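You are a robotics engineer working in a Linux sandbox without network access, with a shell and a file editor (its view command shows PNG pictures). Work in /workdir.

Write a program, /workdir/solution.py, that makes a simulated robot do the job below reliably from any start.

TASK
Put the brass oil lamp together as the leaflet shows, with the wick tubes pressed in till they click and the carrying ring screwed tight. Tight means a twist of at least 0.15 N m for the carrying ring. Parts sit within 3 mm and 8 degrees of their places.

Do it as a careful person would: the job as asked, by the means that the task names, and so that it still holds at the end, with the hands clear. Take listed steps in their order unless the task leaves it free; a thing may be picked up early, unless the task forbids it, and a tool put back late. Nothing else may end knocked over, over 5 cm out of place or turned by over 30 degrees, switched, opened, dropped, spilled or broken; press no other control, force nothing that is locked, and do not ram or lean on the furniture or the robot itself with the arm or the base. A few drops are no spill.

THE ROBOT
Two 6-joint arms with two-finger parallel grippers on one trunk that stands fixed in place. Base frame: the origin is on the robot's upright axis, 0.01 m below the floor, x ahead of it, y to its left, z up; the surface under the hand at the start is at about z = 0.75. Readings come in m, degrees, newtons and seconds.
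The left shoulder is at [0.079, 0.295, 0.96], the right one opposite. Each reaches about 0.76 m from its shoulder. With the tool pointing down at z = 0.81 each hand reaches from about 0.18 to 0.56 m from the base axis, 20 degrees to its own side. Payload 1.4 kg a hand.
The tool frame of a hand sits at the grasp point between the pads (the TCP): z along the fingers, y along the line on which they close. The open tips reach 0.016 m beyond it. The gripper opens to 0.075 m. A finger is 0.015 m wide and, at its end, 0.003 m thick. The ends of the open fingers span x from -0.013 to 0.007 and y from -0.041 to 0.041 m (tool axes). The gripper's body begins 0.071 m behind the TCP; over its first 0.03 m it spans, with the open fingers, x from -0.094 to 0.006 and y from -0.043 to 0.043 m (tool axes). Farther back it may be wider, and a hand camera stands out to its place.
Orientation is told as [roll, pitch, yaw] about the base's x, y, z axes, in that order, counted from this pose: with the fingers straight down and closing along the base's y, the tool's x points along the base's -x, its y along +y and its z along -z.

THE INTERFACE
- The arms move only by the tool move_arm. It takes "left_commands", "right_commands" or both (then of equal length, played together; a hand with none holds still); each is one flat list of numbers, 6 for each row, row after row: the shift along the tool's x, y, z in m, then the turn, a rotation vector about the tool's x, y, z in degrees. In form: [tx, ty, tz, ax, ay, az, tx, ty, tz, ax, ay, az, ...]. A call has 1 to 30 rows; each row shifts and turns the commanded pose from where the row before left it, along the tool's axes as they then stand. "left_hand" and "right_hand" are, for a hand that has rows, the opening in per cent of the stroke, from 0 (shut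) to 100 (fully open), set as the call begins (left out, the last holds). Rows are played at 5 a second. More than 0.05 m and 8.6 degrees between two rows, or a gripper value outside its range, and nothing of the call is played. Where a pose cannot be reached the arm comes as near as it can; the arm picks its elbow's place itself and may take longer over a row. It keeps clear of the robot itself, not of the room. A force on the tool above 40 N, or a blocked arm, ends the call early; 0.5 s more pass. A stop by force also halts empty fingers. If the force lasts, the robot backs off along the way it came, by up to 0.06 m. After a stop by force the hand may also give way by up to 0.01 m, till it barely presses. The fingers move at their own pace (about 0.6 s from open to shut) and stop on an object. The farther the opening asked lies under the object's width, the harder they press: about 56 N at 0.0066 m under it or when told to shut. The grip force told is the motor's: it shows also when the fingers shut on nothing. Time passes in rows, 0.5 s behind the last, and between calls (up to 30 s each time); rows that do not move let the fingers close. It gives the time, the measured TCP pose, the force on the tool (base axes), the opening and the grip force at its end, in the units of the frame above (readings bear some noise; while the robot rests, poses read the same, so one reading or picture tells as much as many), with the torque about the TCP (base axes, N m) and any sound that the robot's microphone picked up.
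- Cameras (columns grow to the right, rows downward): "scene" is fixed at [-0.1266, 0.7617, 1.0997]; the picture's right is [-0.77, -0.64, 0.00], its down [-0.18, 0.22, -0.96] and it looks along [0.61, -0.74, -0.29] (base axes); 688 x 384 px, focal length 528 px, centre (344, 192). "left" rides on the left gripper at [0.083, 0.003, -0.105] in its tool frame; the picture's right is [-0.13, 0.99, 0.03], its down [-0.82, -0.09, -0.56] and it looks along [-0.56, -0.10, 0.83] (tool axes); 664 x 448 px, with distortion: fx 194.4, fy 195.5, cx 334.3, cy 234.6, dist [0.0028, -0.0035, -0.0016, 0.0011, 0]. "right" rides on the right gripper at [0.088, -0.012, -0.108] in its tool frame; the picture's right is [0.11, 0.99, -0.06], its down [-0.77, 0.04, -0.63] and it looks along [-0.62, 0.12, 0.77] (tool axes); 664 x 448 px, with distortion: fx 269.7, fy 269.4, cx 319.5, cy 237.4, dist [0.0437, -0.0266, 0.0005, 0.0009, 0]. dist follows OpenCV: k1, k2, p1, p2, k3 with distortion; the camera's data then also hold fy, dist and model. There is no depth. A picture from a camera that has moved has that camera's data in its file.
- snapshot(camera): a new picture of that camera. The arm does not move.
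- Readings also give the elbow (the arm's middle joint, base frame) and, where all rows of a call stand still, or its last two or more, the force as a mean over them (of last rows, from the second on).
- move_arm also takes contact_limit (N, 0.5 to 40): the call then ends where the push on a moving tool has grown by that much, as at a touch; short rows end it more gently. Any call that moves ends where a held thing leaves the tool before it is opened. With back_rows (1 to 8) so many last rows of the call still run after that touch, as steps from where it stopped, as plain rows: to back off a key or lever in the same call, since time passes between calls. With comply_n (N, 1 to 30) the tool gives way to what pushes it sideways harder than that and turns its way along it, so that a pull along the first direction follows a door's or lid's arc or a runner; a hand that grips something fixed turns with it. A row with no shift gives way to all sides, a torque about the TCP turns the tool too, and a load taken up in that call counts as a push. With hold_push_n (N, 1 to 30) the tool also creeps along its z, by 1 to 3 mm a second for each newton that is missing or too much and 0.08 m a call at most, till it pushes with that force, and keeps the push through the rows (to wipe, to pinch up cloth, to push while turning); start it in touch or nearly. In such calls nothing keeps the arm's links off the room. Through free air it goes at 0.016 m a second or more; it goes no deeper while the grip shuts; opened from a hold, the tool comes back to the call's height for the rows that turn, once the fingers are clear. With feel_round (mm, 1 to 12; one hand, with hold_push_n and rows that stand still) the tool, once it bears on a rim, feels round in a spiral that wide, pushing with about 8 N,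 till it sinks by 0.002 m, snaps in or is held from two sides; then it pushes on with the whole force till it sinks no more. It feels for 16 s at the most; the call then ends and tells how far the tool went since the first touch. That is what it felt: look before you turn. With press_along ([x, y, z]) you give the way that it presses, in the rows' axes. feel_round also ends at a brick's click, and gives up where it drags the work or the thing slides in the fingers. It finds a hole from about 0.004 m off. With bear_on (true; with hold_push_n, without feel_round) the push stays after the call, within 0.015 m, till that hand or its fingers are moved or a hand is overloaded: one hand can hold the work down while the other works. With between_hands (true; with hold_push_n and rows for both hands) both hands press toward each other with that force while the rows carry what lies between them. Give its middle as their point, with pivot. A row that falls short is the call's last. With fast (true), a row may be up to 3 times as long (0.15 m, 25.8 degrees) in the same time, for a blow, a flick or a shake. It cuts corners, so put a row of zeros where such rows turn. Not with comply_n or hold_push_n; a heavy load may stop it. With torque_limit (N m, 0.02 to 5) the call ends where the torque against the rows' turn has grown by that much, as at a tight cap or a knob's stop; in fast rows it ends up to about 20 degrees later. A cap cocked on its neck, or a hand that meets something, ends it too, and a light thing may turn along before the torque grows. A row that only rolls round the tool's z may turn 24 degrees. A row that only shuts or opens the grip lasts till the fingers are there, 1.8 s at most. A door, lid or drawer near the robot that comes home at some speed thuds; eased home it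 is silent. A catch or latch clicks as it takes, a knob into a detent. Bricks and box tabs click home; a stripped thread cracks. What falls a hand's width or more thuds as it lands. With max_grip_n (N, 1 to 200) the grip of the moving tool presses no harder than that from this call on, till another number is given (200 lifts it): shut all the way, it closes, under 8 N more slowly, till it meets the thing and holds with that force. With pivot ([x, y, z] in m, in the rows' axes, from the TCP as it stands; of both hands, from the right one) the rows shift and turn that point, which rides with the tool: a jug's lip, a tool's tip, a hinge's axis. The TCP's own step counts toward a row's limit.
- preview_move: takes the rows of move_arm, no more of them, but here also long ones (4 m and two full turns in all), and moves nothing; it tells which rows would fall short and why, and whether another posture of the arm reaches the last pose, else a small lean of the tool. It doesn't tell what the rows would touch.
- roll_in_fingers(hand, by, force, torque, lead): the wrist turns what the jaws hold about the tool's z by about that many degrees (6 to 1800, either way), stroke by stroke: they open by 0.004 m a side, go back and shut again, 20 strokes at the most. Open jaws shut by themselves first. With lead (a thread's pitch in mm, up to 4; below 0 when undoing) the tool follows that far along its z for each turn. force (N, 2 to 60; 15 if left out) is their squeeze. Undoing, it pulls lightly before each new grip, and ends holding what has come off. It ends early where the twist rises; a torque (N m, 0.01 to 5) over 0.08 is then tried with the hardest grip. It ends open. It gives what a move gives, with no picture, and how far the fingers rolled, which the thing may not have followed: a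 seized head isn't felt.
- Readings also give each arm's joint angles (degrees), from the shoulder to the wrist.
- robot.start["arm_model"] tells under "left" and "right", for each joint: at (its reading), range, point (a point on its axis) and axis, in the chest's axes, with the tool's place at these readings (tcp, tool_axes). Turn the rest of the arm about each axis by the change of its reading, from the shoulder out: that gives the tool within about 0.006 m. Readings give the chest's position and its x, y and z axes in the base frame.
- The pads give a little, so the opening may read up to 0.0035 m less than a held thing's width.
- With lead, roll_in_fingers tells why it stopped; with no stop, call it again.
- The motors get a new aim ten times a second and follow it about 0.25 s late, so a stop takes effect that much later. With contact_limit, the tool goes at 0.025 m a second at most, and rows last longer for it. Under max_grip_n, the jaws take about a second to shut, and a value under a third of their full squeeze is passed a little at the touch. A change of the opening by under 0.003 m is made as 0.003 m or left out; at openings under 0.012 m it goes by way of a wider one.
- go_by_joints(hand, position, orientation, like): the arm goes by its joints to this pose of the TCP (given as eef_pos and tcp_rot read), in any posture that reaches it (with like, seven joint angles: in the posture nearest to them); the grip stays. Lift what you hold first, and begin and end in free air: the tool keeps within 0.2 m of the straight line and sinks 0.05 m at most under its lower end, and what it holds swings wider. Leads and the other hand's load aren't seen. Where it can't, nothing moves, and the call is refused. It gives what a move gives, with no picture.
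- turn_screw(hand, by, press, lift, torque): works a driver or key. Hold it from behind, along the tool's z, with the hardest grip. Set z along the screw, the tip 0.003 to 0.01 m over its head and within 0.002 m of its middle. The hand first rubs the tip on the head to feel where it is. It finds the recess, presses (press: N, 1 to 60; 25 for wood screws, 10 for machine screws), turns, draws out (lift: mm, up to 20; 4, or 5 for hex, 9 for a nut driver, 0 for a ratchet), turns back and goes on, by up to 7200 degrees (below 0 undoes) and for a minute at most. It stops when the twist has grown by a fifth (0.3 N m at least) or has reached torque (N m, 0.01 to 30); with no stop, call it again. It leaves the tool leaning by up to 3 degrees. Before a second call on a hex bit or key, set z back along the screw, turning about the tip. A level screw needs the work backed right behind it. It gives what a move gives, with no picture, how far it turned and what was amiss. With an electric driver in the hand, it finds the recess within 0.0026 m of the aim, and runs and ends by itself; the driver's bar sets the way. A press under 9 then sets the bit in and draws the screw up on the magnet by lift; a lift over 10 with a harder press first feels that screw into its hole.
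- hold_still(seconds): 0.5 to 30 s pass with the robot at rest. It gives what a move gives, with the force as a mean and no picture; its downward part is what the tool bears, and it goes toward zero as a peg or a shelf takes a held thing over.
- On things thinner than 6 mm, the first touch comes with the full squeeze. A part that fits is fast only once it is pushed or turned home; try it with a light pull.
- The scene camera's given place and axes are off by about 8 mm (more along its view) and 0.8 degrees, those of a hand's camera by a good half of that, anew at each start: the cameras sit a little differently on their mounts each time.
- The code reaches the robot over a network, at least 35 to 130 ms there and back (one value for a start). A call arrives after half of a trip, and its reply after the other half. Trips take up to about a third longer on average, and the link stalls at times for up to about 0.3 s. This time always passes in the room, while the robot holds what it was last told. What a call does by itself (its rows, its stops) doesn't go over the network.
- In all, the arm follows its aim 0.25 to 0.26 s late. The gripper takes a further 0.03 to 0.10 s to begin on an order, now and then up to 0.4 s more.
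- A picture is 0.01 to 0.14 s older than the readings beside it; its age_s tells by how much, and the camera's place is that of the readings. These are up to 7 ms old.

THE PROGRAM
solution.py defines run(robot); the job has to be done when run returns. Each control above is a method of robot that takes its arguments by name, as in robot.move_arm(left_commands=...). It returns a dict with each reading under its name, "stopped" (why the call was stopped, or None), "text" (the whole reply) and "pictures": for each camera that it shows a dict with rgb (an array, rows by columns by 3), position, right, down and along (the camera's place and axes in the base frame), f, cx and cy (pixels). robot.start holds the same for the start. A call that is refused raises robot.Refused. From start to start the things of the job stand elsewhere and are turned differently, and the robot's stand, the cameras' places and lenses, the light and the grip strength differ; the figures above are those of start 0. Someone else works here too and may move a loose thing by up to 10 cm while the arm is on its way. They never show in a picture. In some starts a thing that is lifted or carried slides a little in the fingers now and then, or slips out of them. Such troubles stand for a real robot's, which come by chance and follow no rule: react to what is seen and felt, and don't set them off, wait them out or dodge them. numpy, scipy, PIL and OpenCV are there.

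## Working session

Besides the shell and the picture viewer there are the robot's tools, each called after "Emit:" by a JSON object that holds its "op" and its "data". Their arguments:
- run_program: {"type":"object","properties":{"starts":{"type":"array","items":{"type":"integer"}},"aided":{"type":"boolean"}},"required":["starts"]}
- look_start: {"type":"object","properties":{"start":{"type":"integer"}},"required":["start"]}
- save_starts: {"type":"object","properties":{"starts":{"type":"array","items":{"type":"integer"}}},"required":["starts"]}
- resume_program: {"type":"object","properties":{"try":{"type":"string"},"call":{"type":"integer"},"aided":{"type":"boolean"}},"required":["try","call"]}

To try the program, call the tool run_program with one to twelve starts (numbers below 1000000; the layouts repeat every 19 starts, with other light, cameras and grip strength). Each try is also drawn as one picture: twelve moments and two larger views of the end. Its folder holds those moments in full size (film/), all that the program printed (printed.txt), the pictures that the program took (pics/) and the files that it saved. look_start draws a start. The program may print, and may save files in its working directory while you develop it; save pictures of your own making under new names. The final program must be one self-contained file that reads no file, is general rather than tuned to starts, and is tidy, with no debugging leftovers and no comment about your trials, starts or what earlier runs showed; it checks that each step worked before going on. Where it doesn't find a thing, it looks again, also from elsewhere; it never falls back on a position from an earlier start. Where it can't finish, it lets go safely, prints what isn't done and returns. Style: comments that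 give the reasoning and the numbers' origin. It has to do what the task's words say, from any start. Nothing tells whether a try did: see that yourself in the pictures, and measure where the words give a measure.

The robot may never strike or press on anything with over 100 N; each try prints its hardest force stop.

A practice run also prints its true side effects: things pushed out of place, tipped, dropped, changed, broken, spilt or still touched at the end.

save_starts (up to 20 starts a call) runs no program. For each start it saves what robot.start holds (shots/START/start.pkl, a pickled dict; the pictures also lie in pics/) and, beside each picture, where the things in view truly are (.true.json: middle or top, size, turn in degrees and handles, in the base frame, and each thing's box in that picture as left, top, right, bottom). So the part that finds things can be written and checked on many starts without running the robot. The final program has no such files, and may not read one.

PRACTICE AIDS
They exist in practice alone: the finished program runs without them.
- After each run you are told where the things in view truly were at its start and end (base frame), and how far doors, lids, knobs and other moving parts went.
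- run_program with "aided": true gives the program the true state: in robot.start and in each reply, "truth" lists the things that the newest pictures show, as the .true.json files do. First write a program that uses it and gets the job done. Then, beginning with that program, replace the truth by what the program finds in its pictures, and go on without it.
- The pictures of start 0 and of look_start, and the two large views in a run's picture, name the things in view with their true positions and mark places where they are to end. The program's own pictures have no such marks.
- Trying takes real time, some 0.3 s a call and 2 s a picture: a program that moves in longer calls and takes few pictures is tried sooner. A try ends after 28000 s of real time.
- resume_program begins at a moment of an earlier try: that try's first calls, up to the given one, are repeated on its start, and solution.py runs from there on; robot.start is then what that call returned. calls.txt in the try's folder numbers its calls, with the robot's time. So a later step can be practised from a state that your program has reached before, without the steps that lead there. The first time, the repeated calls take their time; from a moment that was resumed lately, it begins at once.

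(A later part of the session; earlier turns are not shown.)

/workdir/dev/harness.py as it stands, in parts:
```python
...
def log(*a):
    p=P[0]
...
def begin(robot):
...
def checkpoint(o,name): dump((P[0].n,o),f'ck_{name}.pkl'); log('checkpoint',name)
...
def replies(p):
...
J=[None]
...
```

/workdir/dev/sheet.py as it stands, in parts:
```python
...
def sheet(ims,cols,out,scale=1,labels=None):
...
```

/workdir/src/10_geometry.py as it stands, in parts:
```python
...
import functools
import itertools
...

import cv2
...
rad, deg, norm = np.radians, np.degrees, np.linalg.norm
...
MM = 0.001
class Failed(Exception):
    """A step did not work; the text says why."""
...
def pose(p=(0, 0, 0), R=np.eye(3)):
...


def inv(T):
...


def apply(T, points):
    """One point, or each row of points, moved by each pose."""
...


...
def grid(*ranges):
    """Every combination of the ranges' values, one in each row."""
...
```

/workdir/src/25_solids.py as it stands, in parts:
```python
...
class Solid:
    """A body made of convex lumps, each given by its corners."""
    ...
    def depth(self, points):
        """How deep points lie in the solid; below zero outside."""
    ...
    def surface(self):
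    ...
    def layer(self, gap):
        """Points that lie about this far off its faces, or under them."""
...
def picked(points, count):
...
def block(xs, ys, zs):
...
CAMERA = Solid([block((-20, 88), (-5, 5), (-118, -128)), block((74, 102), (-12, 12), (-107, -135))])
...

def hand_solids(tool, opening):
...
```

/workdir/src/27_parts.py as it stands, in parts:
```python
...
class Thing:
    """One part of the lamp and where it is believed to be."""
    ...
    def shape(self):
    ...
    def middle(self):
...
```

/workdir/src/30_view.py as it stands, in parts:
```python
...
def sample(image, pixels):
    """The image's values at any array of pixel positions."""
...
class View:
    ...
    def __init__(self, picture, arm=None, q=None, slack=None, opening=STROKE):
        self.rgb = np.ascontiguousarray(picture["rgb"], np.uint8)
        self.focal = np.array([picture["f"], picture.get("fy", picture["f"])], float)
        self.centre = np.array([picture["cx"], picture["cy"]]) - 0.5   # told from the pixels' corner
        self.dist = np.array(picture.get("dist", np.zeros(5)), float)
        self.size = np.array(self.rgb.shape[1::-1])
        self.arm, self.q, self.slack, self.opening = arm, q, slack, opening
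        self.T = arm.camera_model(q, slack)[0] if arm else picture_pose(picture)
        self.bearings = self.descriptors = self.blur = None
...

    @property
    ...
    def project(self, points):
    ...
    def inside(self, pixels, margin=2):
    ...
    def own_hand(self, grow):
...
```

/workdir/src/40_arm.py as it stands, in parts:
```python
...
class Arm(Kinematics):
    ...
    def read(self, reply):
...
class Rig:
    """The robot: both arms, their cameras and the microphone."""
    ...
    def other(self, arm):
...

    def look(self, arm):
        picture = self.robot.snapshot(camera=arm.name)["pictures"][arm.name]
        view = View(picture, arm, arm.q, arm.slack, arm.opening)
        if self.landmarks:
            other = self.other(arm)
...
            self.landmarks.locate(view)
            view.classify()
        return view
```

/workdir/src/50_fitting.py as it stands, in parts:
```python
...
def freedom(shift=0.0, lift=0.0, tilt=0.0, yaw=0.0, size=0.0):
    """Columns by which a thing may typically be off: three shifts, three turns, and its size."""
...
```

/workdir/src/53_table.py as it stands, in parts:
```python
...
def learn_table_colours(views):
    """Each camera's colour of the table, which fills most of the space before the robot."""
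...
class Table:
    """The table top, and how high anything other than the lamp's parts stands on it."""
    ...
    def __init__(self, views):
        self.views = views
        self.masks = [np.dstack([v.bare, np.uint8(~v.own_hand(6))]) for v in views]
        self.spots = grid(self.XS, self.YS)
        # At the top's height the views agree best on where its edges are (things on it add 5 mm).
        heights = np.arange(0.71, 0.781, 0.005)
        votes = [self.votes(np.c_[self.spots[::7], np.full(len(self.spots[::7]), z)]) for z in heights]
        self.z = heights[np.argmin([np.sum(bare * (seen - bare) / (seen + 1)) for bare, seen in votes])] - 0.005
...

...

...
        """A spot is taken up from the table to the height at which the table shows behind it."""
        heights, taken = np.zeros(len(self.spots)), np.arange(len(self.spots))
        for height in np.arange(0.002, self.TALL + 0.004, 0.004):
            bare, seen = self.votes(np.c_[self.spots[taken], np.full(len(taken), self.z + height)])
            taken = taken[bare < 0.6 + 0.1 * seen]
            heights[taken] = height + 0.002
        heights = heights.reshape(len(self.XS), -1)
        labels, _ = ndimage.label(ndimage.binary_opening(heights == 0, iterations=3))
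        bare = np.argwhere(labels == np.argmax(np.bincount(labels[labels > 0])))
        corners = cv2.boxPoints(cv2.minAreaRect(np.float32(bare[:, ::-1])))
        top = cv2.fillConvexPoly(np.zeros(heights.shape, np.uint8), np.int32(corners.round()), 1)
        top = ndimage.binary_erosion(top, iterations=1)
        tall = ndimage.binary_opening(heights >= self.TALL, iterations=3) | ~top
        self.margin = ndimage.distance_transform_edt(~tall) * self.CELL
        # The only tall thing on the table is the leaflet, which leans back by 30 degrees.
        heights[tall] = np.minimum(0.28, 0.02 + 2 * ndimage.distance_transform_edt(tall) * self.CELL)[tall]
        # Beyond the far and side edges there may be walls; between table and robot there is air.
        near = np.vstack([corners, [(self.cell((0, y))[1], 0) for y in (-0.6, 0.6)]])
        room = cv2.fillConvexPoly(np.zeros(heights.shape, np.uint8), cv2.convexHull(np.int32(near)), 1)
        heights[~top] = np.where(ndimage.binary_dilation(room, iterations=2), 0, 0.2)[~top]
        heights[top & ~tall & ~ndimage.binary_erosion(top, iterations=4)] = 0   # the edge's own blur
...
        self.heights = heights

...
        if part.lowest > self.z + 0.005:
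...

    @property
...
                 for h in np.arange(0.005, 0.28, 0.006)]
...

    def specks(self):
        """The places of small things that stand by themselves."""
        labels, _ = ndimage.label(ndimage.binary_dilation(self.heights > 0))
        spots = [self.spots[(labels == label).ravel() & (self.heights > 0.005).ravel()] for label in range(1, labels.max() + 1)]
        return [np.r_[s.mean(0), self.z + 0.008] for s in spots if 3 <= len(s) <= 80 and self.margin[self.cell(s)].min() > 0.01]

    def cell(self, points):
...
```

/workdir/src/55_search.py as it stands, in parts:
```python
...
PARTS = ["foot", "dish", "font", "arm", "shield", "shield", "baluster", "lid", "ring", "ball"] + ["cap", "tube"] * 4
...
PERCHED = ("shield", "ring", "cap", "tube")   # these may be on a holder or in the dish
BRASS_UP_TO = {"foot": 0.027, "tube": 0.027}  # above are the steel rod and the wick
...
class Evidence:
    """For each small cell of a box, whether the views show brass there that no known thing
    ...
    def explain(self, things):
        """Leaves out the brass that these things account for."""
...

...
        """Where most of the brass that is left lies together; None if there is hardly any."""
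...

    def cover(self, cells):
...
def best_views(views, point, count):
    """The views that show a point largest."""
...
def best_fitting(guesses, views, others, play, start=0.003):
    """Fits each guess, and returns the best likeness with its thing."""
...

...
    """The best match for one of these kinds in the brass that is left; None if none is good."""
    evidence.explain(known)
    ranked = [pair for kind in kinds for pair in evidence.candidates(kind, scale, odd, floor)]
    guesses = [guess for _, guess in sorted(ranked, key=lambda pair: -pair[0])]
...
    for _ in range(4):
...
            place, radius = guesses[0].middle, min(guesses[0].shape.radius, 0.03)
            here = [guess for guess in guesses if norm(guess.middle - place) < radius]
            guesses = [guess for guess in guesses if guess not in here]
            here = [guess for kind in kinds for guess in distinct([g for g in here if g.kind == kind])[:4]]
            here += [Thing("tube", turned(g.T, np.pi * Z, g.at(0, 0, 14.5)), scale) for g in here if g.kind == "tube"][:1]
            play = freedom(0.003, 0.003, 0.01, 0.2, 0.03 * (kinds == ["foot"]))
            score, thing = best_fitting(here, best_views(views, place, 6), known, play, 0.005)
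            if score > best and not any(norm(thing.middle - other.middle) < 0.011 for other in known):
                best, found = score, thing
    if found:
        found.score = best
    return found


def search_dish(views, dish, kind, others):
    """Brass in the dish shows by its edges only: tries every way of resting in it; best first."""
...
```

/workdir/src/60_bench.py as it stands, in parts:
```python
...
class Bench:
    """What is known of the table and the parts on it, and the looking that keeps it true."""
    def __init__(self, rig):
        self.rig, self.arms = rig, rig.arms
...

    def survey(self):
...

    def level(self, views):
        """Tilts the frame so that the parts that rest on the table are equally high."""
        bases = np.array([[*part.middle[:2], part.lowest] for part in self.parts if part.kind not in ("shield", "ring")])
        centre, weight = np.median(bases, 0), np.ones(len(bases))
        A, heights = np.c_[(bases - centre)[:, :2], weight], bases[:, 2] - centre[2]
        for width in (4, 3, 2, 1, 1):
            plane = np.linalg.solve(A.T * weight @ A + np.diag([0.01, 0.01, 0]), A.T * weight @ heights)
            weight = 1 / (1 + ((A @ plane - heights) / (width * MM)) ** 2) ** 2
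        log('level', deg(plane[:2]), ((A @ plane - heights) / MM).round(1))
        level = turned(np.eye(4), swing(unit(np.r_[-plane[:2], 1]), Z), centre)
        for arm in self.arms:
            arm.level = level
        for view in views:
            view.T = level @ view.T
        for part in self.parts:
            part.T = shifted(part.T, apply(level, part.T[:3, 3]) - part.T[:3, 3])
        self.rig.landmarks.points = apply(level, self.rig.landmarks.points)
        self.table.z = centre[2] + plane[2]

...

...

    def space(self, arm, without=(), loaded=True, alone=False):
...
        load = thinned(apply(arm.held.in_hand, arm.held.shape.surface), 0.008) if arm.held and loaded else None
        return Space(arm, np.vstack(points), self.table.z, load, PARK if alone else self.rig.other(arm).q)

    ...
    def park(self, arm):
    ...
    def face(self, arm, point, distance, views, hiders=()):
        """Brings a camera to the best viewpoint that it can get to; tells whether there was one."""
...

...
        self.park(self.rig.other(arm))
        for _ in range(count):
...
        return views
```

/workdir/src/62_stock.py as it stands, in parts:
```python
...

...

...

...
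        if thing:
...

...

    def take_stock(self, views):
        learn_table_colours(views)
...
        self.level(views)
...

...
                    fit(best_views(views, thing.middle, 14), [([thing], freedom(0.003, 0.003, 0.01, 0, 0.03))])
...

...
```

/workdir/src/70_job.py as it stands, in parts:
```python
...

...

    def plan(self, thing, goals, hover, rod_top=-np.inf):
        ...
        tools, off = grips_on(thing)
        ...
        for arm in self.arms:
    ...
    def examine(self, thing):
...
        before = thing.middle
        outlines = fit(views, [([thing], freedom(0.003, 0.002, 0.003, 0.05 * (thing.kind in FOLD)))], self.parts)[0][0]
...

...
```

View /workdir/tmp/s.png

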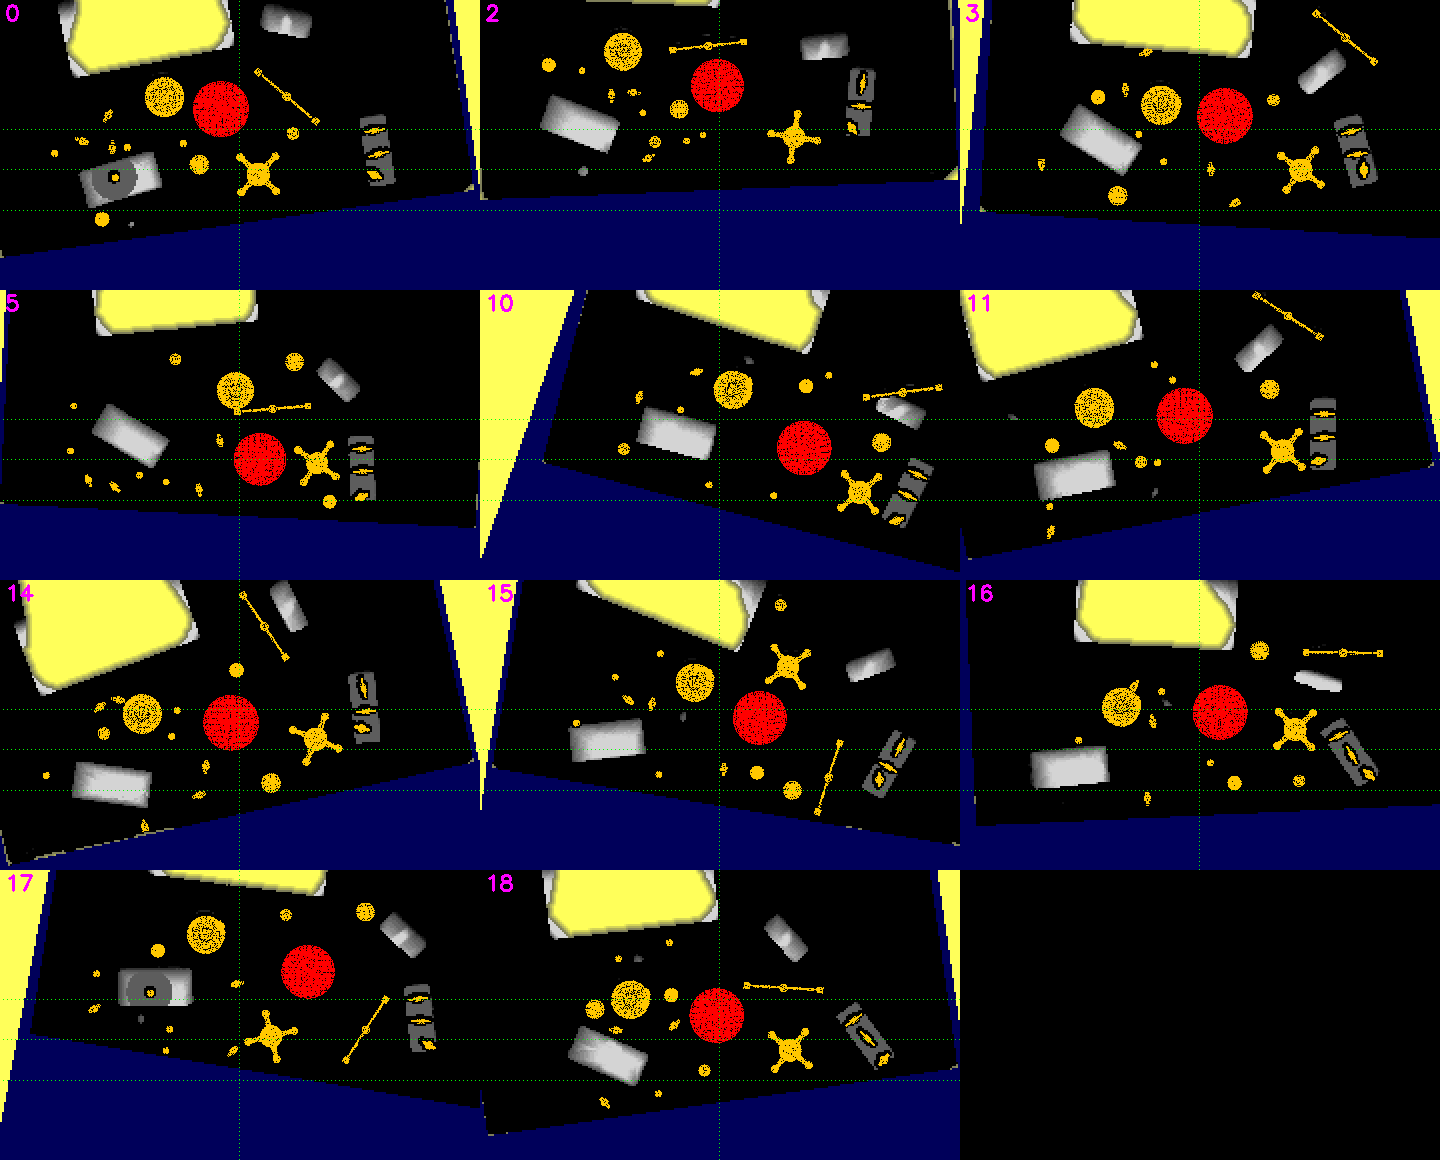

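```bash
cd /workdir && python - <<'EOF'
import re
def sub(path,a,b,n=1):
    s=open(path).read(); assert a in s,(path,a); open(path,'w').write(s.replace(a,b) if n==0 else s.replace(a,b,n))
sub('src/10_geometry.py','import itertools\n','import itertools\nfrom collections import Counter\n')
sub('src/25_solids.py','STAND = Solid([block((40, 180), (-430, 430), (800, 860))])   # the plate that bears the arms, in the base frame',
 '# The plate that bears the arms, in the base frame; in pieces, as a camera sees only some of it.\nSTAND = Solid([block((100, 180), (y, y + 86), (800, 860)) for y in range(-430, 430, 86)])')
sub('src/30_view.py','''        self.other_hand = []
''','''        self.hiders = []   # other pieces of the robot, each with its pose
''')
sub('src/30_view.py','getattr(self, "other_hand", [])','self.hiders')
sub('src/40_arm.py','view.other_hand = hand_solids(other.tool, other.opening) + [(CAMERA, other.tool)]','view.hiders = hand_solids(other.tool, other.opening) + [(CAMERA, other.tool), (STAND, np.eye(4))]')
# table: carve once, erase as parts become known
sub('src/53_table.py','self.carve([])','self.carve()')
sub('src/53_table.py','def carve(self, parts):','def carve(self):')
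s=open('src/53_table.py').read()
a=s.index('        # Wide, flat holders come out too high.'); b=s.index('    def specks')
s=s[:a]+'''        heights[~tall] = np.minimum(heights, 0.05)[~tall]   # wide, flat holders come out too high
        self.heights = heights

    def leave_out(self, part):
        """Takes a known part off the map. A holder is no more than 22 mm high beside a part on it."""
        gap = cKDTree(part.surface[:, :2]).query(self.spots, distance_upper_bound=0.05)[0].reshape(self.heights.shape)
        gap[self.margin == 0] = np.inf
        if part.lowest > self.z + 0.005:
            self.heights[(gap < 0.05) & (self.heights > 0.022)] = 0.022
        self.heights[gap < 0.009] = 0

    @property
    def points(self):
        """Points on the tops and sides of what stands on the table."""
        heights, lowest = self.heights.ravel(), ndimage.minimum_filter(self.heights, 3).ravel()
        sides = [np.c_[self.spots, np.full(len(lowest), h)][(lowest < h) & (h < heights)]
                 for h in np.arange(0.005, 0.28, 0.006)]
        return np.vstack(sides + [np.c_[self.spots, heights][heights > 0]]) + self.z * Z

'''+s[b:]
open('src/53_table.py','w').write(s)

s=open('src/55_search.py').read()
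s=s.replace('''PERCHED = (''','''SMALL = ["ball", "cap", "tube"]                # these can be told apart from near by only
PERCHED = (''')
s=s.replace('''def find_part(views, evidence, kinds, known, scale, floor, odd=False):''','''def find_part(views, evidence, kinds, known, scale, floor, odd, least):''')
s=s.replace('best, found = 0.2, None','best, found = least, None').replace('if guesses and best < 0.4:','if guesses and best < least + 0.2:')
s=s.replace('''    def densest(self):
        """Where most of the brass that is left lies together; None if there is hardly any."""
        mass = ndimage.uniform_filter(np.maximum(self.field + 0.6, 0), 5)
        log('   densest', round(float(mass.max()), 2))
        return self.place(np.array(np.unravel_index(mass.argmax(), mass.shape))) if mass.max() > 0.1 else None
''','''    def densest(self, allowed):
        """Where most of the brass that is left lies together; None if there is hardly any."""
        places = self.place(self.cells)
        mass = ndimage.uniform_filter(np.maximum(self.field + 0.6, 0), 5)[tuple(self.cells.T)] * allowed(places)
        log('   densest', round(float(mass.max(initial=0)), 2))
        return places[mass.argmax()] if mass.max(initial=0) > 0.1 else None
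''')
open('src/55_search.py','w').write(s)

s=open('src/60_bench.py').read()
a=s.index('    def take_stock'); b=s.index('    def level')
s=s[:a]+s[b:]
s=s.replace('''        self.parts, self.lamp = [], []
''','''        self.parts, self.lamp, self.doubted = [], [], []
        self.table, self.scale = None, 0.98
''')
s=s.replace('''        plate = grid(np.arange(0.05, 0.16, 0.01), np.arange(-0.45, 0.45, 0.01), np.arange(0.78, 0.87, 0.01))
        points = [self.table.points, plate] + [p.surface for p in self.parts if p is not arm.held and p not in without]
''','''        points = [self.table.points, STAND.surface] + [p.surface for p in self.parts if p not in (arm.held, *without)]
''')
a=s.index('    def close_ups')
s=s[:a]+'''    def look(self, arm):
        """Takes a picture, and notes the loose parts in whose place it shows bare table."""
        view = self.rig.look(arm)
        bare = view.bare * ~view.own_hand(4)
        for part in self.loose():
            pixels = view.project(apply(part.T, picked(part.shape.layer(-1.5 * MM), 60)))
            if norm(view.place - part.middle) < 0.45 and np.mean(view.inside(pixels) * sample(bare, pixels)) > 200:
                self.doubted.append(part)
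        return view

    def close_ups(self, point, distance, count, subject=None):
        """Views of a point from several sides, by the nearer hand."""
        arm, views = self.arms[int(point[1] < 0)], []
        hiders = [(part.body, part.T) for part in self.parts if part is not subject] + [(STAND, np.eye(4))]
        hiders = [(solid, T) for solid, T in hiders if solid.depth(apply(inv(T), point)) < -3 * MM]
        self.park(self.rig.other(arm))
        for _ in range(count):
            if self.face(arm, point, distance, views, hiders):
                views.append(self.look(arm))
        if len(views) < 2:
            raise Failed("no room to look from")
        return views
'''
s=s.replace('''    def space(self''','''    def loose(self):
        return [part for part in self.parts if part not in self.lamp + [arm.held for arm in self.arms]]

    def space(self''')
open('src/60_bench.py','w').write(s)
open('src/62_stock.py','w').write('''# ------------------------------------------------------------------- stock

class Stock(Bench):
    """Finds the parts, and finds them again when they are no longer where they were."""

    def missing(self):
        return list((Counter(PARTS) - Counter(part.kind for part in self.parts)).elements())

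    def add(self, thing):
        if thing:
            log('found', thing.kind, thing.middle.round(3), round(thing.score, 2), 'z', round((thing.lowest - self.table.z) / MM, 1))
            self.parts.append(thing)
            self.table.leave_out(thing)
        return thing

    def evidence(self, views, centre, reach, height):
        centre = np.r_[centre[:2], self.table.z]
        return Evidence(views, centre - (*reach, 0.008), centre + (*reach, height), self.table.holds)

    def take_stock(self, views):
        learn_table_colours(views)
        self.table = Table(views)
        evidence = self.evidence(views, (0.525, 0), (0.425, 0.85), 0.09)
        self.find_large(views, evidence, False)
        self.level(views)
        self.find_small(evidence, self.table.specks())
        self.look_into_dish(0.42)
        self.hunt(np.array([0.4, 0.2]))
        self.look_into_dish(0.3)

    def find_large(self, views, evidence, odd):
        for kind in self.missing():
            if kind not in SMALL:
                thing = self.add(find_part(views, evidence, [kind], self.parts, self.scale, self.table.z, odd, 0.3 if odd else 0.2))
                if thing and kind == "foot":   # all parts share one size, which the largest tells best
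                    fit(best_views(views, thing.middle, 14), [([thing], freedom(0.003, 0.003, 0.01, 0, 0.03))])
                    self.scale = thing.scale

    def find_small(self, evidence, specks=()):
        """Looks closely wherever brass is left over, then at any other speck on the table."""
        def allowed(places):
            return (self.table.margin[self.table.cell(places)] > 0.012) & (np.abs(places[:, 2] - self.table.z - 0.021) < 0.024)

        seen = []
        while set(self.missing()) & set(SMALL) and len(seen) < 18:
            evidence.explain(self.parts + seen)
            places = [p for p in specks if all(norm(p - t.middle) > t.shape.radius for t in self.parts + seen)]
            place = next((p for p in (evidence.densest(allowed), *places) if p is not None), None)
            if place is None:
                return
            seen.append(Thing("ball", pose(place - 0.014 * Z), 1.3))
            views = self.close_ups(place, 0.18, 3)
            near = self.evidence(views, place, (0.035, 0.035), 0.06)
            self.add(find_part(views, near, SMALL, self.parts, self.scale, self.table.z, False, 0.36))

    def look_into_dish(self, least):
        if "cap" in self.missing() and "dish" in [part.kind for part in self.loose()]:
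            dish = self.part("dish")
            views = self.close_ups(dish.middle, 0.19, 5, dish)
            fit(views, [([dish], freedom(0.003, 0.002, 0.005))], self.parts)
            while "cap" in self.missing():
                guesses = [cap for _, cap in search_dish(views, dish, "cap", self.parts)[:4]]
                score, cap = best_fitting(guesses, views, self.parts, freedom(0.001, 0.002, 0.1, 0.1), 0.0015)
                cap.score = score
                if not self.add(cap if score > least else None):
                    return

    def hunt(self, last):
        """Looks for what is missing: round the place where it last was, then all over the table."""
        places = grid((0.3, 0.55), np.linspace(-0.48, 0.48, 5))
        for place in [last[:2], *places[np.argsort(norm(places - last[:2], axis=1))]]:
            if not self.missing():
                return
            log('hunt', self.missing(), place)
            views = self.close_ups(np.r_[place, self.table.z], 0.28, 5)
            evidence = self.evidence(views, place, (0.2, 0.2), 0.09)
            self.find_large(views, evidence, True)
            self.find_small(evidence)
''')
sub('src/70_job.py','class Job(Bench):','class Job(Stock):')
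sub('src/70_job.py','''        arm = self.arms[int(thing.middle[1] < 0)]
        views = self.close_ups(arm, thing, 2)
''','''        views = self.close_ups(thing.middle, 0.155 + 1.3 * min(thing.shape.radius, 0.07), 2, thing)
''')
EOF
cat > dev/ed.py <<'EOF'
def sub(path,a,b,n=1):
    path=find(path); s=open(path).read(); assert a in s,(path,a); open(path,'w').write(s.replace(a,b) if n==0 else s.replace(a,b,n))
def find(p):
    import glob
    return glob.glob(f'/workdir/src/{p}_*.py')[0] if isinstance(p,int) else p
def between(path,a,b,new):
    path=find(path); s=open(path).read(); i=s.index(a); j=s.index(b,i+1) if b else len(s); open(path,'w').write(s[:i]+new+s[j:])
EOF
cat > solution.py <<'EOF'
import sys; sys.path.insert(0,'/workdir/dev')
from rect import *
@guarded
def run(robot):
    robot=begin(robot); j=J[0]=Job(Rig(robot)); V=j.survey(); checkpoint(j.rig,'cal'); j.take_stock(V); checkpoint(j,'stock')
    log('missing',j.missing(),'doubted',[(p.kind,p.middle) for p in j.doubted])
EOF
```

```text
(no output)
```

Emit:
{"op": "run_program", "data": {"starts": [14,3]}}

```text
start 14: the program ran to its end; ended at 735 s after 427 calls; force stops 0; side effects: none; picture: runs/024_start14/film.png
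truly, at the start (base frame, m): lamp foot middle [0.466, 0.017, 0.84], turned -89.0 degrees; brass baluster middle [0.597, 0.005, 0.76], turned -157.0 degrees; drip dish middle [0.487, 0.241, 0.748], turned -67.0 degrees; ribbed ball middle [0.437, 0.335, 0.749], turned -149.0 degrees; four-spout oil font middle [0.427, -0.194, 0.756], turned 113.0 degrees; font lid middle [0.317, -0.083, 0.749], turned -123.0 degrees; snuffer cap middle [0.33, 0.478, 0.751], turned -128.0 degrees; snuffer cap middle [0.496, 0.152, 0.751], turned -135.0 degrees; snuffer cap middle [0.522, 0.303, 0.745], turned -9.0 degrees; snuffer cap middle [0.431, 0.165, 0.751], turned 158.0 degrees; shade arm middle [0.709, -0.063, 0.759], turned -145.0 degrees; brass shield middle [0.497, -0.319, 0.78], turned -173.0 degrees; brass shield middle [0.556, -0.313, 0.78], turned -77.0 degrees; wick tube middle [0.502, 0.346, 0.746], turned 131.0 degrees; wick tube middle [0.205, 0.234, 0.746], turned 176.0 degrees; wick tube middle [0.354, 0.08, 0.746], turned 175.0 degrees
truly, at the end (base frame, m): lamp foot middle [0.466, 0.017, 0.84], turned -89.0 degrees; brass baluster middle [0.597, 0.005, 0.76], turned -157.0 degrees; drip dish middle [0.487, 0.241, 0.748], turned -67.0 degrees; four-spout oil font middle [0.427, -0.194, 0.756], turned 113.0 degrees; font lid middle [0.317, -0.083, 0.749], turned -123.0 degrees; snuffer cap middle [0.272, 0.466, 0.751], turned -133.0 degrees; snuffer cap middle [0.496, 0.152, 0.751], turned -135.0 degrees; snuffer cap middle [0.522, 0.303, 0.745], turned -9.0 degrees; snuffer cap middle [0.431, 0.165, 0.751], turned 158.0 degrees; shade arm middle [0.709, -0.063, 0.759], turned -145.0 degrees; brass shield middle [0.497, -0.319, 0.78], turned -173.0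 degrees; brass shield middle [0.556, -0.313, 0.78], turned -77.0 degrees; wick tube middle [0.502, 0.346, 0.746], turned 131.0 degrees; wick tube middle [0.205, 0.234, 0.746], turned 176.0 degrees; wick tube middle [0.354, 0.08, 0.746], turned 175.0 degrees; wick tube middle [0.285, 0.096, 0.746], turned 110.0 degrees

start 3: the program ran to its end; ended at 1359 s after 813 calls; force stops 0; side effects: the hand isn't clear of lamp snuffer1; picture: runs/024_start3/film.png
truly, at the start (base frame, m): lamp foot middle [0.538, -0.064, 0.846], turned -79.0 degrees; brass baluster middle [0.585, 0.253, 0.767], turned 116.0 degrees; drip dish middle [0.567, 0.097, 0.754], turned -102.0 degrees; ribbed ball middle [0.577, -0.185, 0.755], turned -34.0 degrees; four-spout oil font middle [0.402, -0.254, 0.763], turned -171.0 degrees; font lid middle [0.339, 0.205, 0.755], turned 155.0 degrees; snuffer cap middle [0.532, 0.127, 0.772], turned 1.0 degrees; snuffer cap middle [0.586, 0.095, 0.763], turned -36.0 degrees; snuffer cap middle [0.423, 0.09, 0.758], turned -10.0 degrees; snuffer cap middle [0.492, 0.151, 0.758], turned 145.0 degrees; shade arm middle [0.733, -0.365, 0.765], turned 50.0 degrees; brass shield middle [0.44, -0.395, 0.787], turned 9.0 degrees; brass shield middle [0.497, -0.379, 0.787], turned -164.0 degrees; wick tube middle [0.603, 0.185, 0.753], turned -176.0 degrees; wick tube middle [0.406, -0.028, 0.753], turned 1.0 degrees; wick tube middle [0.321, -0.089, 0.753], turned -58.0 degrees
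truly, at the end (base frame, m): lamp foot middle [0.538, -0.064, 0.846], turned -79.0 degrees; brass baluster middle [0.585, 0.253, 0.767], turned 116.0 degrees; drip dish middle [0.567, 0.097, 0.754], turned -102.0 degrees; ribbed ball middle [0.577, -0.185, 0.755], turned -34.0 degrees; four-spout oil font middle [0.402, -0.254, 0.763], turned -171.0 degrees; font lid middle [0.339, 0.205, 0.755], turned 155.0 degrees; snuffer cap middle [0.526, 0.117, 0.772], turned 18.0 degrees; snuffer cap middle [0.586, 0.095, 0.763], turned -36.0 degrees; snuffer cap middle [0.423, 0.09, 0.758], turned -10.0 degrees; snuffer cap middle [0.492, 0.151, 0.758], turned 145.0 degrees; shade arm middle [0.733, -0.365, 0.765], turned 50.0 degrees; brass shield middle [0.44, -0.395, 0.787], turned 9.0 degrees; brass shield middle [0.497, -0.379, 0.787], turned -164.0 degrees; wick tube middle [0.603, 0.185, 0.753], turned -176.0 degrees; wick tube middle [0.406, -0.028, 0.753], turned 1.0 degrees; wick tube middle [0.321, -0.089, 0.753], turned -58.0 degrees
```

```bash
cd /workdir && ./lg 400 | grep -v guesses | grep -v densest | cut -c1-200
```

```text
== /workdir/runs/024_start14
70 114s checkpoint cal
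70 114s found foot [0.468 0.021 0.841] 0.58 z -1.9
70 114s found dish [0.49  0.244 0.749] 0.68 z -0.6
70 114s found font [ 0.427 -0.19   0.754] 0.43 z -4.6
70 114s found arm [ 0.709 -0.061  0.759] 0.52 z -2.7
70 114s found shield [ 0.556 -0.309  0.778] 0.47 z 3.1
70 114s found shield [ 0.497 -0.316  0.779] 0.48 z 3.2
70 114s found baluster [0.599 0.008 0.759] 0.57 z -3.4
70 114s found lid [ 0.318 -0.079  0.747] 0.8 z -3.5
70 114s found ring [ 0.455 -0.305  0.781] 0.46 z 14.1
70 114s level [0.075  0.4605] [-0.8 -0.1  0.3 -0.2  0.9  0. ]
79 143s found ball [0.441 0.339 0.747] 0.57 z -1.2
88 162s found tube [0.208 0.241 0.744] 0.61 z -0.9
97 176s found tube [0.287 0.102 0.744] 0.58 z -0.8
115 206s found tube [0.357 0.085 0.744] 0.58 z -1.3
124 220s found cap [0.434 0.17  0.75 ] 0.51 z -1.2
133 235s found tube [0.506 0.35  0.744] 0.62 z -1.1
142 249s found cap [0.498 0.156 0.75 ] 0.49 z -0.8
151 264s found cap [0.526 0.307 0.743] 0.49 z -1.2
166 288s hunt ['cap'] [0.4 0.2]
190 328s found tube [0.597 0.321 0.764] 0.37 z 19.2
235 411s hunt ['cap'] [0.3  0.24]
277 481s hunt ['cap'] [0.55 0.24]
328 564s hunt ['cap'] [0.3 0. ]
343 590s hunt ['cap'] [0.55 0.  ]
403 695s hunt ['cap'] [0.3  0.48]
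427 735s found cap [0.276 0.472 0.749] 0.59 z -2.2
427 735s checkpoint stock
427 735s missing [] doubted []
== /workdir/runs/024_start3
70 106s checkpoint cal
70 106s found foot [ 0.537 -0.062  0.845] 0.59 z -2.4
70 106s found dish [0.563 0.098 0.753] 0.79 z -2.4
70 106s found font [ 0.4   -0.253  0.762] 0.47 z -2.0
70 106s found arm [ 0.731 -0.363  0.76 ] 0.48 z -6.1
70 106s found shield [ 0.497 -0.377  0.784] 0.41 z 3.2
70 106s found shield [ 0.44  -0.393  0.784] 0.39 z 3.8
70 106s found baluster [0.582 0.255 0.765] 0.64 z -2.7
70 106s found lid [0.336 0.206 0.756] 0.83 z 0.6
70 106s found ring [ 0.401 -0.41   0.788] 0.43 z 16.0
70 106s level [-0.5946  0.1989] [-0.8 -0.1  0.   0.3  0.6 -0.3]
79 137s found ball [ 0.575 -0.184  0.752] 0.46 z -1.2
88 152s found tube [ 0.403 -0.027  0.751] 0.36 z 0.2
99 172s found cap [0.42  0.091 0.756] 0.59 z -0.3
108 185s found cap [0.489 0.153 0.756] 0.54 z -0.7
119 205s found tube [ 0.318 -0.088  0.75 ] 0.5 z -0.0
130 227s found tube [0.6   0.188 0.75 ] 0.56 z -0.1
139 242s found tube [0.414 0.394 0.75 ] 0.47 z -0.1
176 311s hunt ['cap', 'cap'] [0.4 0.2]
218 378s hunt ['cap', 'cap'] [0.3  0.24]
251 427s hunt ['cap', 'cap'] [0.55 0.24]
293 488s hunt ['cap', 'cap'] [0.3 0. ]
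337 558s hunt ['cap', 'cap'] [0.55 0.  ]
460 791s hunt ['cap', 'cap'] [0.3  0.48]
475 813s hunt ['cap', 'cap'] [0.55 0.48]
517 876s hunt ['cap', 'cap'] [ 0.3  -0.24]
571 968s hunt ['cap', 'cap'] [ 0.55 -0.24]
703 1191s hunt ['cap', 'cap'] [ 0.3  -0.48]
745 1254s hunt ['cap', 'cap'] [ 0.55 -0.48]
813 1359s checkpoint stock
813 1359s missing ['cap', 'cap'] doubted []
```

```bash
cd /workdir && grep -E "^(176|813) " runs/024_start3/log.txt | cut -c1-200; grep -E "^(166) " runs/024_start14/log.txt | cut -c1-200; for s in 3 14; do grep densest runs/024_start$s/log.txt | awk '{printf "%s:%s ",$1,$4}'; echo; done; grep guesses runs/024_start3/log.txt | awk '$1>140{if($1!=p)print; p=$1}' | cut -c1-110 | head -50; ls runs/024_start3/pics | wc -l
```

```text
176 311s     guesses [0.585 0.098 0.76 ] c 0.19 c 0.11 c 0.27 c 0.11
176 311s hunt ['cap', 'cap'] [0.4 0.2]
813 1359s     guesses [0.584 0.096 0.76 ] c 0.19 c 0.13 c 0.16 c 0.15
813 1359s checkpoint stock
813 1359s missing ['cap', 'cap'] doubted []
166 288s     guesses [0.504 0.271 0.761] c 0.08 c 0.14 c 0.07 c 0.07
166 288s hunt ['cap'] [0.4 0.2]
70:1.59 79:1.57 88:1.53 99:1.45 108:1.41 119:1.36 130:1.34 139:0.25 148:0.18 159:0.08 191:0.18 200:0.17 209:0.15 218:0.08 233:0.26 242:0.11 251:0.05 266:0.81 275:0.17 284:0.16 293:0.1 308:0.14 319:0.13 328:0.1 337:0.07 354:1.34 365:0.74 376:0.68 385:0.54 396:0.28 407:0.16 418:0.12 429:0.12 440:0.11 451:0.11 460:0.1 475:0.07 490:0.25 499:0.11 508:0.11 517:0.03 534:0.19 543:0.15 552:0.11 561:0.1 571:0.1 586:1.03 595:0.27 604:0.25 613:0.25 622:0.24 631:0.2 640:0.17 649:0.16 658:0.16 667:0.13 676:0.12 685:0.1 694:0.1 703:0.09 718:0.29 727:0.12 736:0.11 745:0.1 760:0.23 769:0.21 778:0.13 787:0.12 796:0.1 
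70:1.6 79:1.44 88:1.39 97:1.39 106:1.38 115:1.29 124:1.19 133:1.12 142:0.76 151:0.09 181:1.19 190:0.4 199:0.35 208:0.31 217:0.21 226:0.14 235:0.05 250:0.33 259:0.26 268:0.12 277:0.04 292:0.79 301:0.38 310:0.31 319:0.15 328:0.05 343:0.07 358:1.51 367:1.01 376:0.37 385:0.18 394:0.12 403:0.1 418:1.41 
148 256s     guesses [0.547 0.136 0.76 ] b 0.09 c 0.18 c 0.13 c 0.11 c 0.09 t 0.13/0.0 t 0.16/0.0 t 0.12/0.0 t
159 281s     guesses [ 0.679 -0.031  0.775] c 0.10 c 0.08 c 0.09 c 0.12 t 0.12/0.0 t 0.10/0.5 t 0.09/0.5 t 0.0
176 311s     guesses [0.585 0.098 0.76 ] c 0.19 c 0.11 c 0.27 c 0.11
200 349s     guesses [0.517 0.121 0.761] b 0.03 c 0.14 c 0.13 c 0.07 c 0.05 t 0.13/0.0 t 0.06/0.0 t 0.12/0.0 t
209 365s     guesses [0.588 0.147 0.751] b 0.01 c 0.10 c 0.05 c 0.10 c 0.03 t 0.09/0.0 t 0.07/0.0 t 0.05/0.0 t
218 378s     guesses [0.576 0.154 0.752] b 0.03 c 0.19 c 0.06 c 0.03 c 0.04 t 0.08/0.0 t 0.15/0.0 t 0.05/0.0 t
242 414s     guesses [0.533 0.111 0.747] c 0.09 c 0.05 c 0.05 c 0.04 t 0.05/0.0 t 0.05/0.0 t 0.04/0.0 t 0.09/0
251 427s     guesses [0.514 0.053 0.774] c 0.07 c 0.06 c 0.04 c 0.04 t 0.04/0.0 t 0.05/0.0 t 0.03/0.0 t 0.04/0
275 461s     guesses [0.698 0.152 0.773] c 0.13 c 0.10 c 0.08 c 0.07 t 0.12/0.5 t 0.10/0.5 t 0.20/0.0 t 0.15/0
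284 474s     guesses [0.527 0.098 0.76 ] b 0.10 c 0.11 c 0.10 c 0.06 c 0.10 t 0.10/0.0 t 0.05/0.0 t 0.08/0.0 t
293 488s     guesses [0.531 0.091 0.757] b 0.12 c 0.11 c 0.16 c 0.16 c 0.15 t 0.11/0.0 t 0.10/0.0 t 0.11/0.2 t
319 529s     guesses [0.532 0.035 0.78 ] c 0.12 c 0.11 c 0.10 c 0.07 t 0.07/1.0 t 0.18/0.5 t 0.13/0.5 t 0.13/0
328 544s     guesses [ 0.431 -0.218  0.756] b 0.03 c 0.11 c 0.06 c 0.07 c 0.07 t 0.05/0.0 t 0.03/0.0 t 0.04/0.
337 558s     guesses [ 0.499 -0.     0.779] c 0.13 c 0.16 c 0.10 c 0.10 t 0.14/0.0 t 0.12/0.3 t 0.10/0.2 t 0.1
365 609s     guesses [ 0.668 -0.05   0.777] c 0.09 c 0.05 c 0.07 c 0.09 t 0.04/0.5 t 0.06/0.5 t 0.05/1.0 t 0.0
376 631s     guesses [0.698 0.152 0.758] b 0.02 c 0.16 c 0.16 c 0.10 c 0.19 t 0.15/0.5 t 0.11/1.0 t 0.17/0.0 t
385 644s     guesses [0.523 0.118 0.774] c 0.16 c 0.14 c 0.07 c 0.15 t 0.07/0.0 t 0.09/0.0 t 0.08/0.0 t 0.10/0
396 665s     guesses [ 0.478 -0.049  0.746] c 0.13 c 0.11 c 0.11 c 0.09 t 0.10/0.0 t 0.05/0.0 t 0.05/0.0 t 0.0
407 684s     guesses [0.513 0.11  0.775] c 0.15 c 0.22 c 0.14 c 0.13 t 0.11/0.1 t 0.12/0.0 t 0.05/0.2 t 0.12/0
418 708s     guesses [ 0.677 -0.033  0.786] c 0.10 c 0.09 c 0.06 c 0.10 t 0.10/0.0 t 0.09/0.5 t 0.06/1.0 t 0.0
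429 728s     guesses [0.518 0.124 0.777] c 0.07 c 0.05 c 0.16 c 0.06 t 0.04/0.0 t 0.10/0.0 t 0.12/0.0 t 0.11/0
440 752s     guesses [0.541 0.016 0.78 ] c 0.15 c 0.06 c 0.08 c 0.16 t 0.15/0.0 t 0.15/0.0 t 0.05/0.0 t 0.06/0
451 776s     guesses [ 0.678 -0.017  0.778] c 0.08 c 0.11 c 0.09 c 0.06 t 0.06/1.0 t 0.07/0.5 t 0.08/0.7 t 0.0
460 791s     guesses [0.561 0.141 0.753] c 0.23 c 0.22 c 0.03 c 0.17 t 0.06/0.0 t 0.15/0.0 t 0.09/0.0 t 0.20/0
499 848s     guesses [0.485 0.317 0.76 ] b 0.03 c 0.10 c 0.14 c 0.07 c 0.08 t 0.11/0.2 t 0.10/0.7 t 0.06/0.2 t
508 861s     guesses [0.488 0.316 0.746] b 0.06 c 0.10 c 0.07 c 0.13 c 0.10 t 0.08/0.2 t 0.08/0.4 t 0.06/0.3 t
517 876s     guesses [0.565 0.265 0.749] b 0.02 c 0.10 c 0.25 c 0.35 c 0.20 t 0.13/0.0 t 0.11/0.0 t 0.11/0.0 t
543 917s     guesses [ 0.374 -0.267  0.748] b 0.08 c 0.05 c 0.03 c 0.09 c 0.05 t 0.05/0.0 t 0.08/0.0 t 0.10/0.
552 930s     guesses [ 0.416 -0.277  0.756] b 0.07 c 0.06 c 0.16 c 0.10 c 0.09 t 0.11/0.0 t 0.06/0.0 t 0.09/0.
561 943s     guesses [ 0.377 -0.295  0.747] c 0.09 c 0.07 c 0.08 c 0.09 t 0.07/0.0 t 0.08/0.0 t 0.08/0.0 t 0.0
571 968s     guesses [ 0.37  -0.265  0.753] b 0.08 c 0.13 c 0.11 c 0.19 c 0.10 t 0.08/0.0 t 0.07/0.0 t 0.14/0.
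595 1008s     guesses [ 0.678 -0.032  0.776] c 0.09 c 0.10 c 0.07 c 0.13 t 0.09/0.0 t 0.08/0.5 t 0.06/1.0 t 0.
613 1037s     guesses [ 0.515 -0.014  0.774] c 0.20 c 0.16 c 0.19 c 0.16 t 0.23/0.5 t 0.14/0.5 t 0.14/1.0 t 0.
622 1052s     guesses [ 0.37  -0.269  0.754] b 0.05 c 0.12 c 0.05 c 0.08 c 0.09 t 0.09/0.0 t 0.07/0.0 t 0.10/0
631 1067s     guesses [ 0.413 -0.409  0.752] b 0.04 c 0.10 c 0.09 c 0.08 c 0.05 t 0.04/0.0 t 0.09/0.2 t 0.04/0
640 1088s     guesses [ 0.411 -0.221  0.751] b 0.09 c 0.05 c 0.06 c 0.14 c 0.05 t 0.06/0.0 t 0.03/0.0 t 0.05/0
649 1102s     guesses [ 0.419 -0.276  0.752] b 0.12 c 0.15 c 0.14 c 0.06 c 0.07 t 0.07/0.0 t 0.03/0.0 t 0.12/0
667 1130s     guesses [ 0.401 -0.415  0.777] c 0.06 t 0.26/0.2 t 0.10/0.0 t 0.21/0.0 t 0.14/0.0 t 0.13/0.0
676 1145s     guesses [ 0.426 -0.279  0.747] b 0.10 c 0.17 c 0.10 c 0.12 c 0.04 t 0.15/0.0 t 0.04/0.0 t 0.12/0
685 1160s     guesses [ 0.516 -0.019  0.772] c 0.17 c 0.21 c 0.13 c 0.14 t 0.18/1.0 t 0.12/0.5 t 0.22/0.0 t 0.
694 1175s     guesses [ 0.366 -0.242  0.758] b 0.12 c 0.12 c 0.06 c 0.14 c 0.20 t 0.15/0.0 t 0.10/0.0 t 0.07/0
703 1191s     guesses [ 0.374 -0.274  0.75 ] b 0.08 c 0.08 c 0.08 c 0.03 c 0.06 t 0.11/0.0 t 0.12/0.0 t 0.03/0
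727 1226s     guesses [ 0.354 -0.294  0.774] c 0.05 c 0.03 c 0.05 c 0.12 t 0.10/0.0 t 0.12/0.0 t 0.16/0.0 t 0.
736 1240s     guesses [ 0.443 -0.399  0.779] c 0.08 c 0.11 c 0.09 c 0.09 t 0.08/0.1 t 0.08/0.0 t 0.07/0.0 t 0.
745 1254s     guesses [ 0.367 -0.266  0.771] c 0.06 c 0.06 c 0.08 c 0.08 t 0.13/0.0 t 0.11/0.0 t 0.07/0.0 t 0.
769 1291s     guesses [ 0.421 -0.276  0.75 ] b 0.10 c 0.06 c 0.12 c 0.02 c 0.12 t 0.14/0.0 t 0.09/0.0 t 0.04/0
787 1317s     guesses [ 0.664 -0.408  0.755] b 0.04 c 0.08 c 0.10 c 0.10 c 0.18 t 0.10/0.0 t 0.05/0.0 t 0.09/0
796 1332s     guesses [ 0.376 -0.264  0.745] b 0.15 c 0.16 c 0.06 c 0.10 c 0.06 t 0.11/0.0 t 0.10/0.0 t 0.18/0
813 1359s     guesses [0.584 0.096 0.76 ] c 0.19 c 0.13 c 0.16 c 0.15
542
```

```bash
cd /workdir && ls runs/024_start3/pics | sed -n 110,140p | tr '\n' ' '; du -sh runs; df -h . | tail -1; cd dev && python - <<'EOF'
from rect import *
R=replies('/workdir/runs/024_start3/replies.pkl')
print([(n,name) for n,name,k,r in R if 139<n<177 and name=='snapshot'], sum(name=='snapshot' for n,name,k,r in R if n<=159))
EOF
```

```text
164_left.png 167_left.json 167_left.png 170_left.json 170_left.png 174_left.json 174_left.png 177_left.json 177_left.png 183_right.json 183_right.png 186_right.json 186_right.png 189_right.json 189_right.png 195_left.json 195_left.png 198_left.json 198_left.png 202_left.json 202_left.png 205_left.json 205_left.png 208_left.json 208_left.png 212_left.json 212_left.png 215_left.json 215_left.png 218_left.json 218_left.png 6.2G	runs
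/dev/vda        252G  7.8G   74G  10% /
[(142, 'snapshot'), (145, 'snapshot'), (148, 'snapshot'), (153, 'snapshot'), (156, 'snapshot'), (159, 'snapshot'), (164, 'snapshot'), (167, 'snapshot'), (170, 'snapshot'), (173, 'snapshot'), (176, 'snapshot')] 59
```

```bash
cd /workdir && ls runs/024_start3/pics | sed -n 100,112p | tr '\n' ' '; cd dev && python - <<'EOF'
from rect import *
import json
ims=[cv2.imread(f'/workdir/runs/024_start3/pics/{n}_left.png')[::-1,::-1] for n in (164,167,170,174,177)]
sheet(ims,3,'../tmp/s.png',.75)
EOF
```

```text
144_right.png 150_left.json 150_left.png 154_left.json 154_left.png 157_left.json 157_left.png 160_left.json 160_left.png 164_left.json 164_left.png 167_left.json 167_left.png 
```

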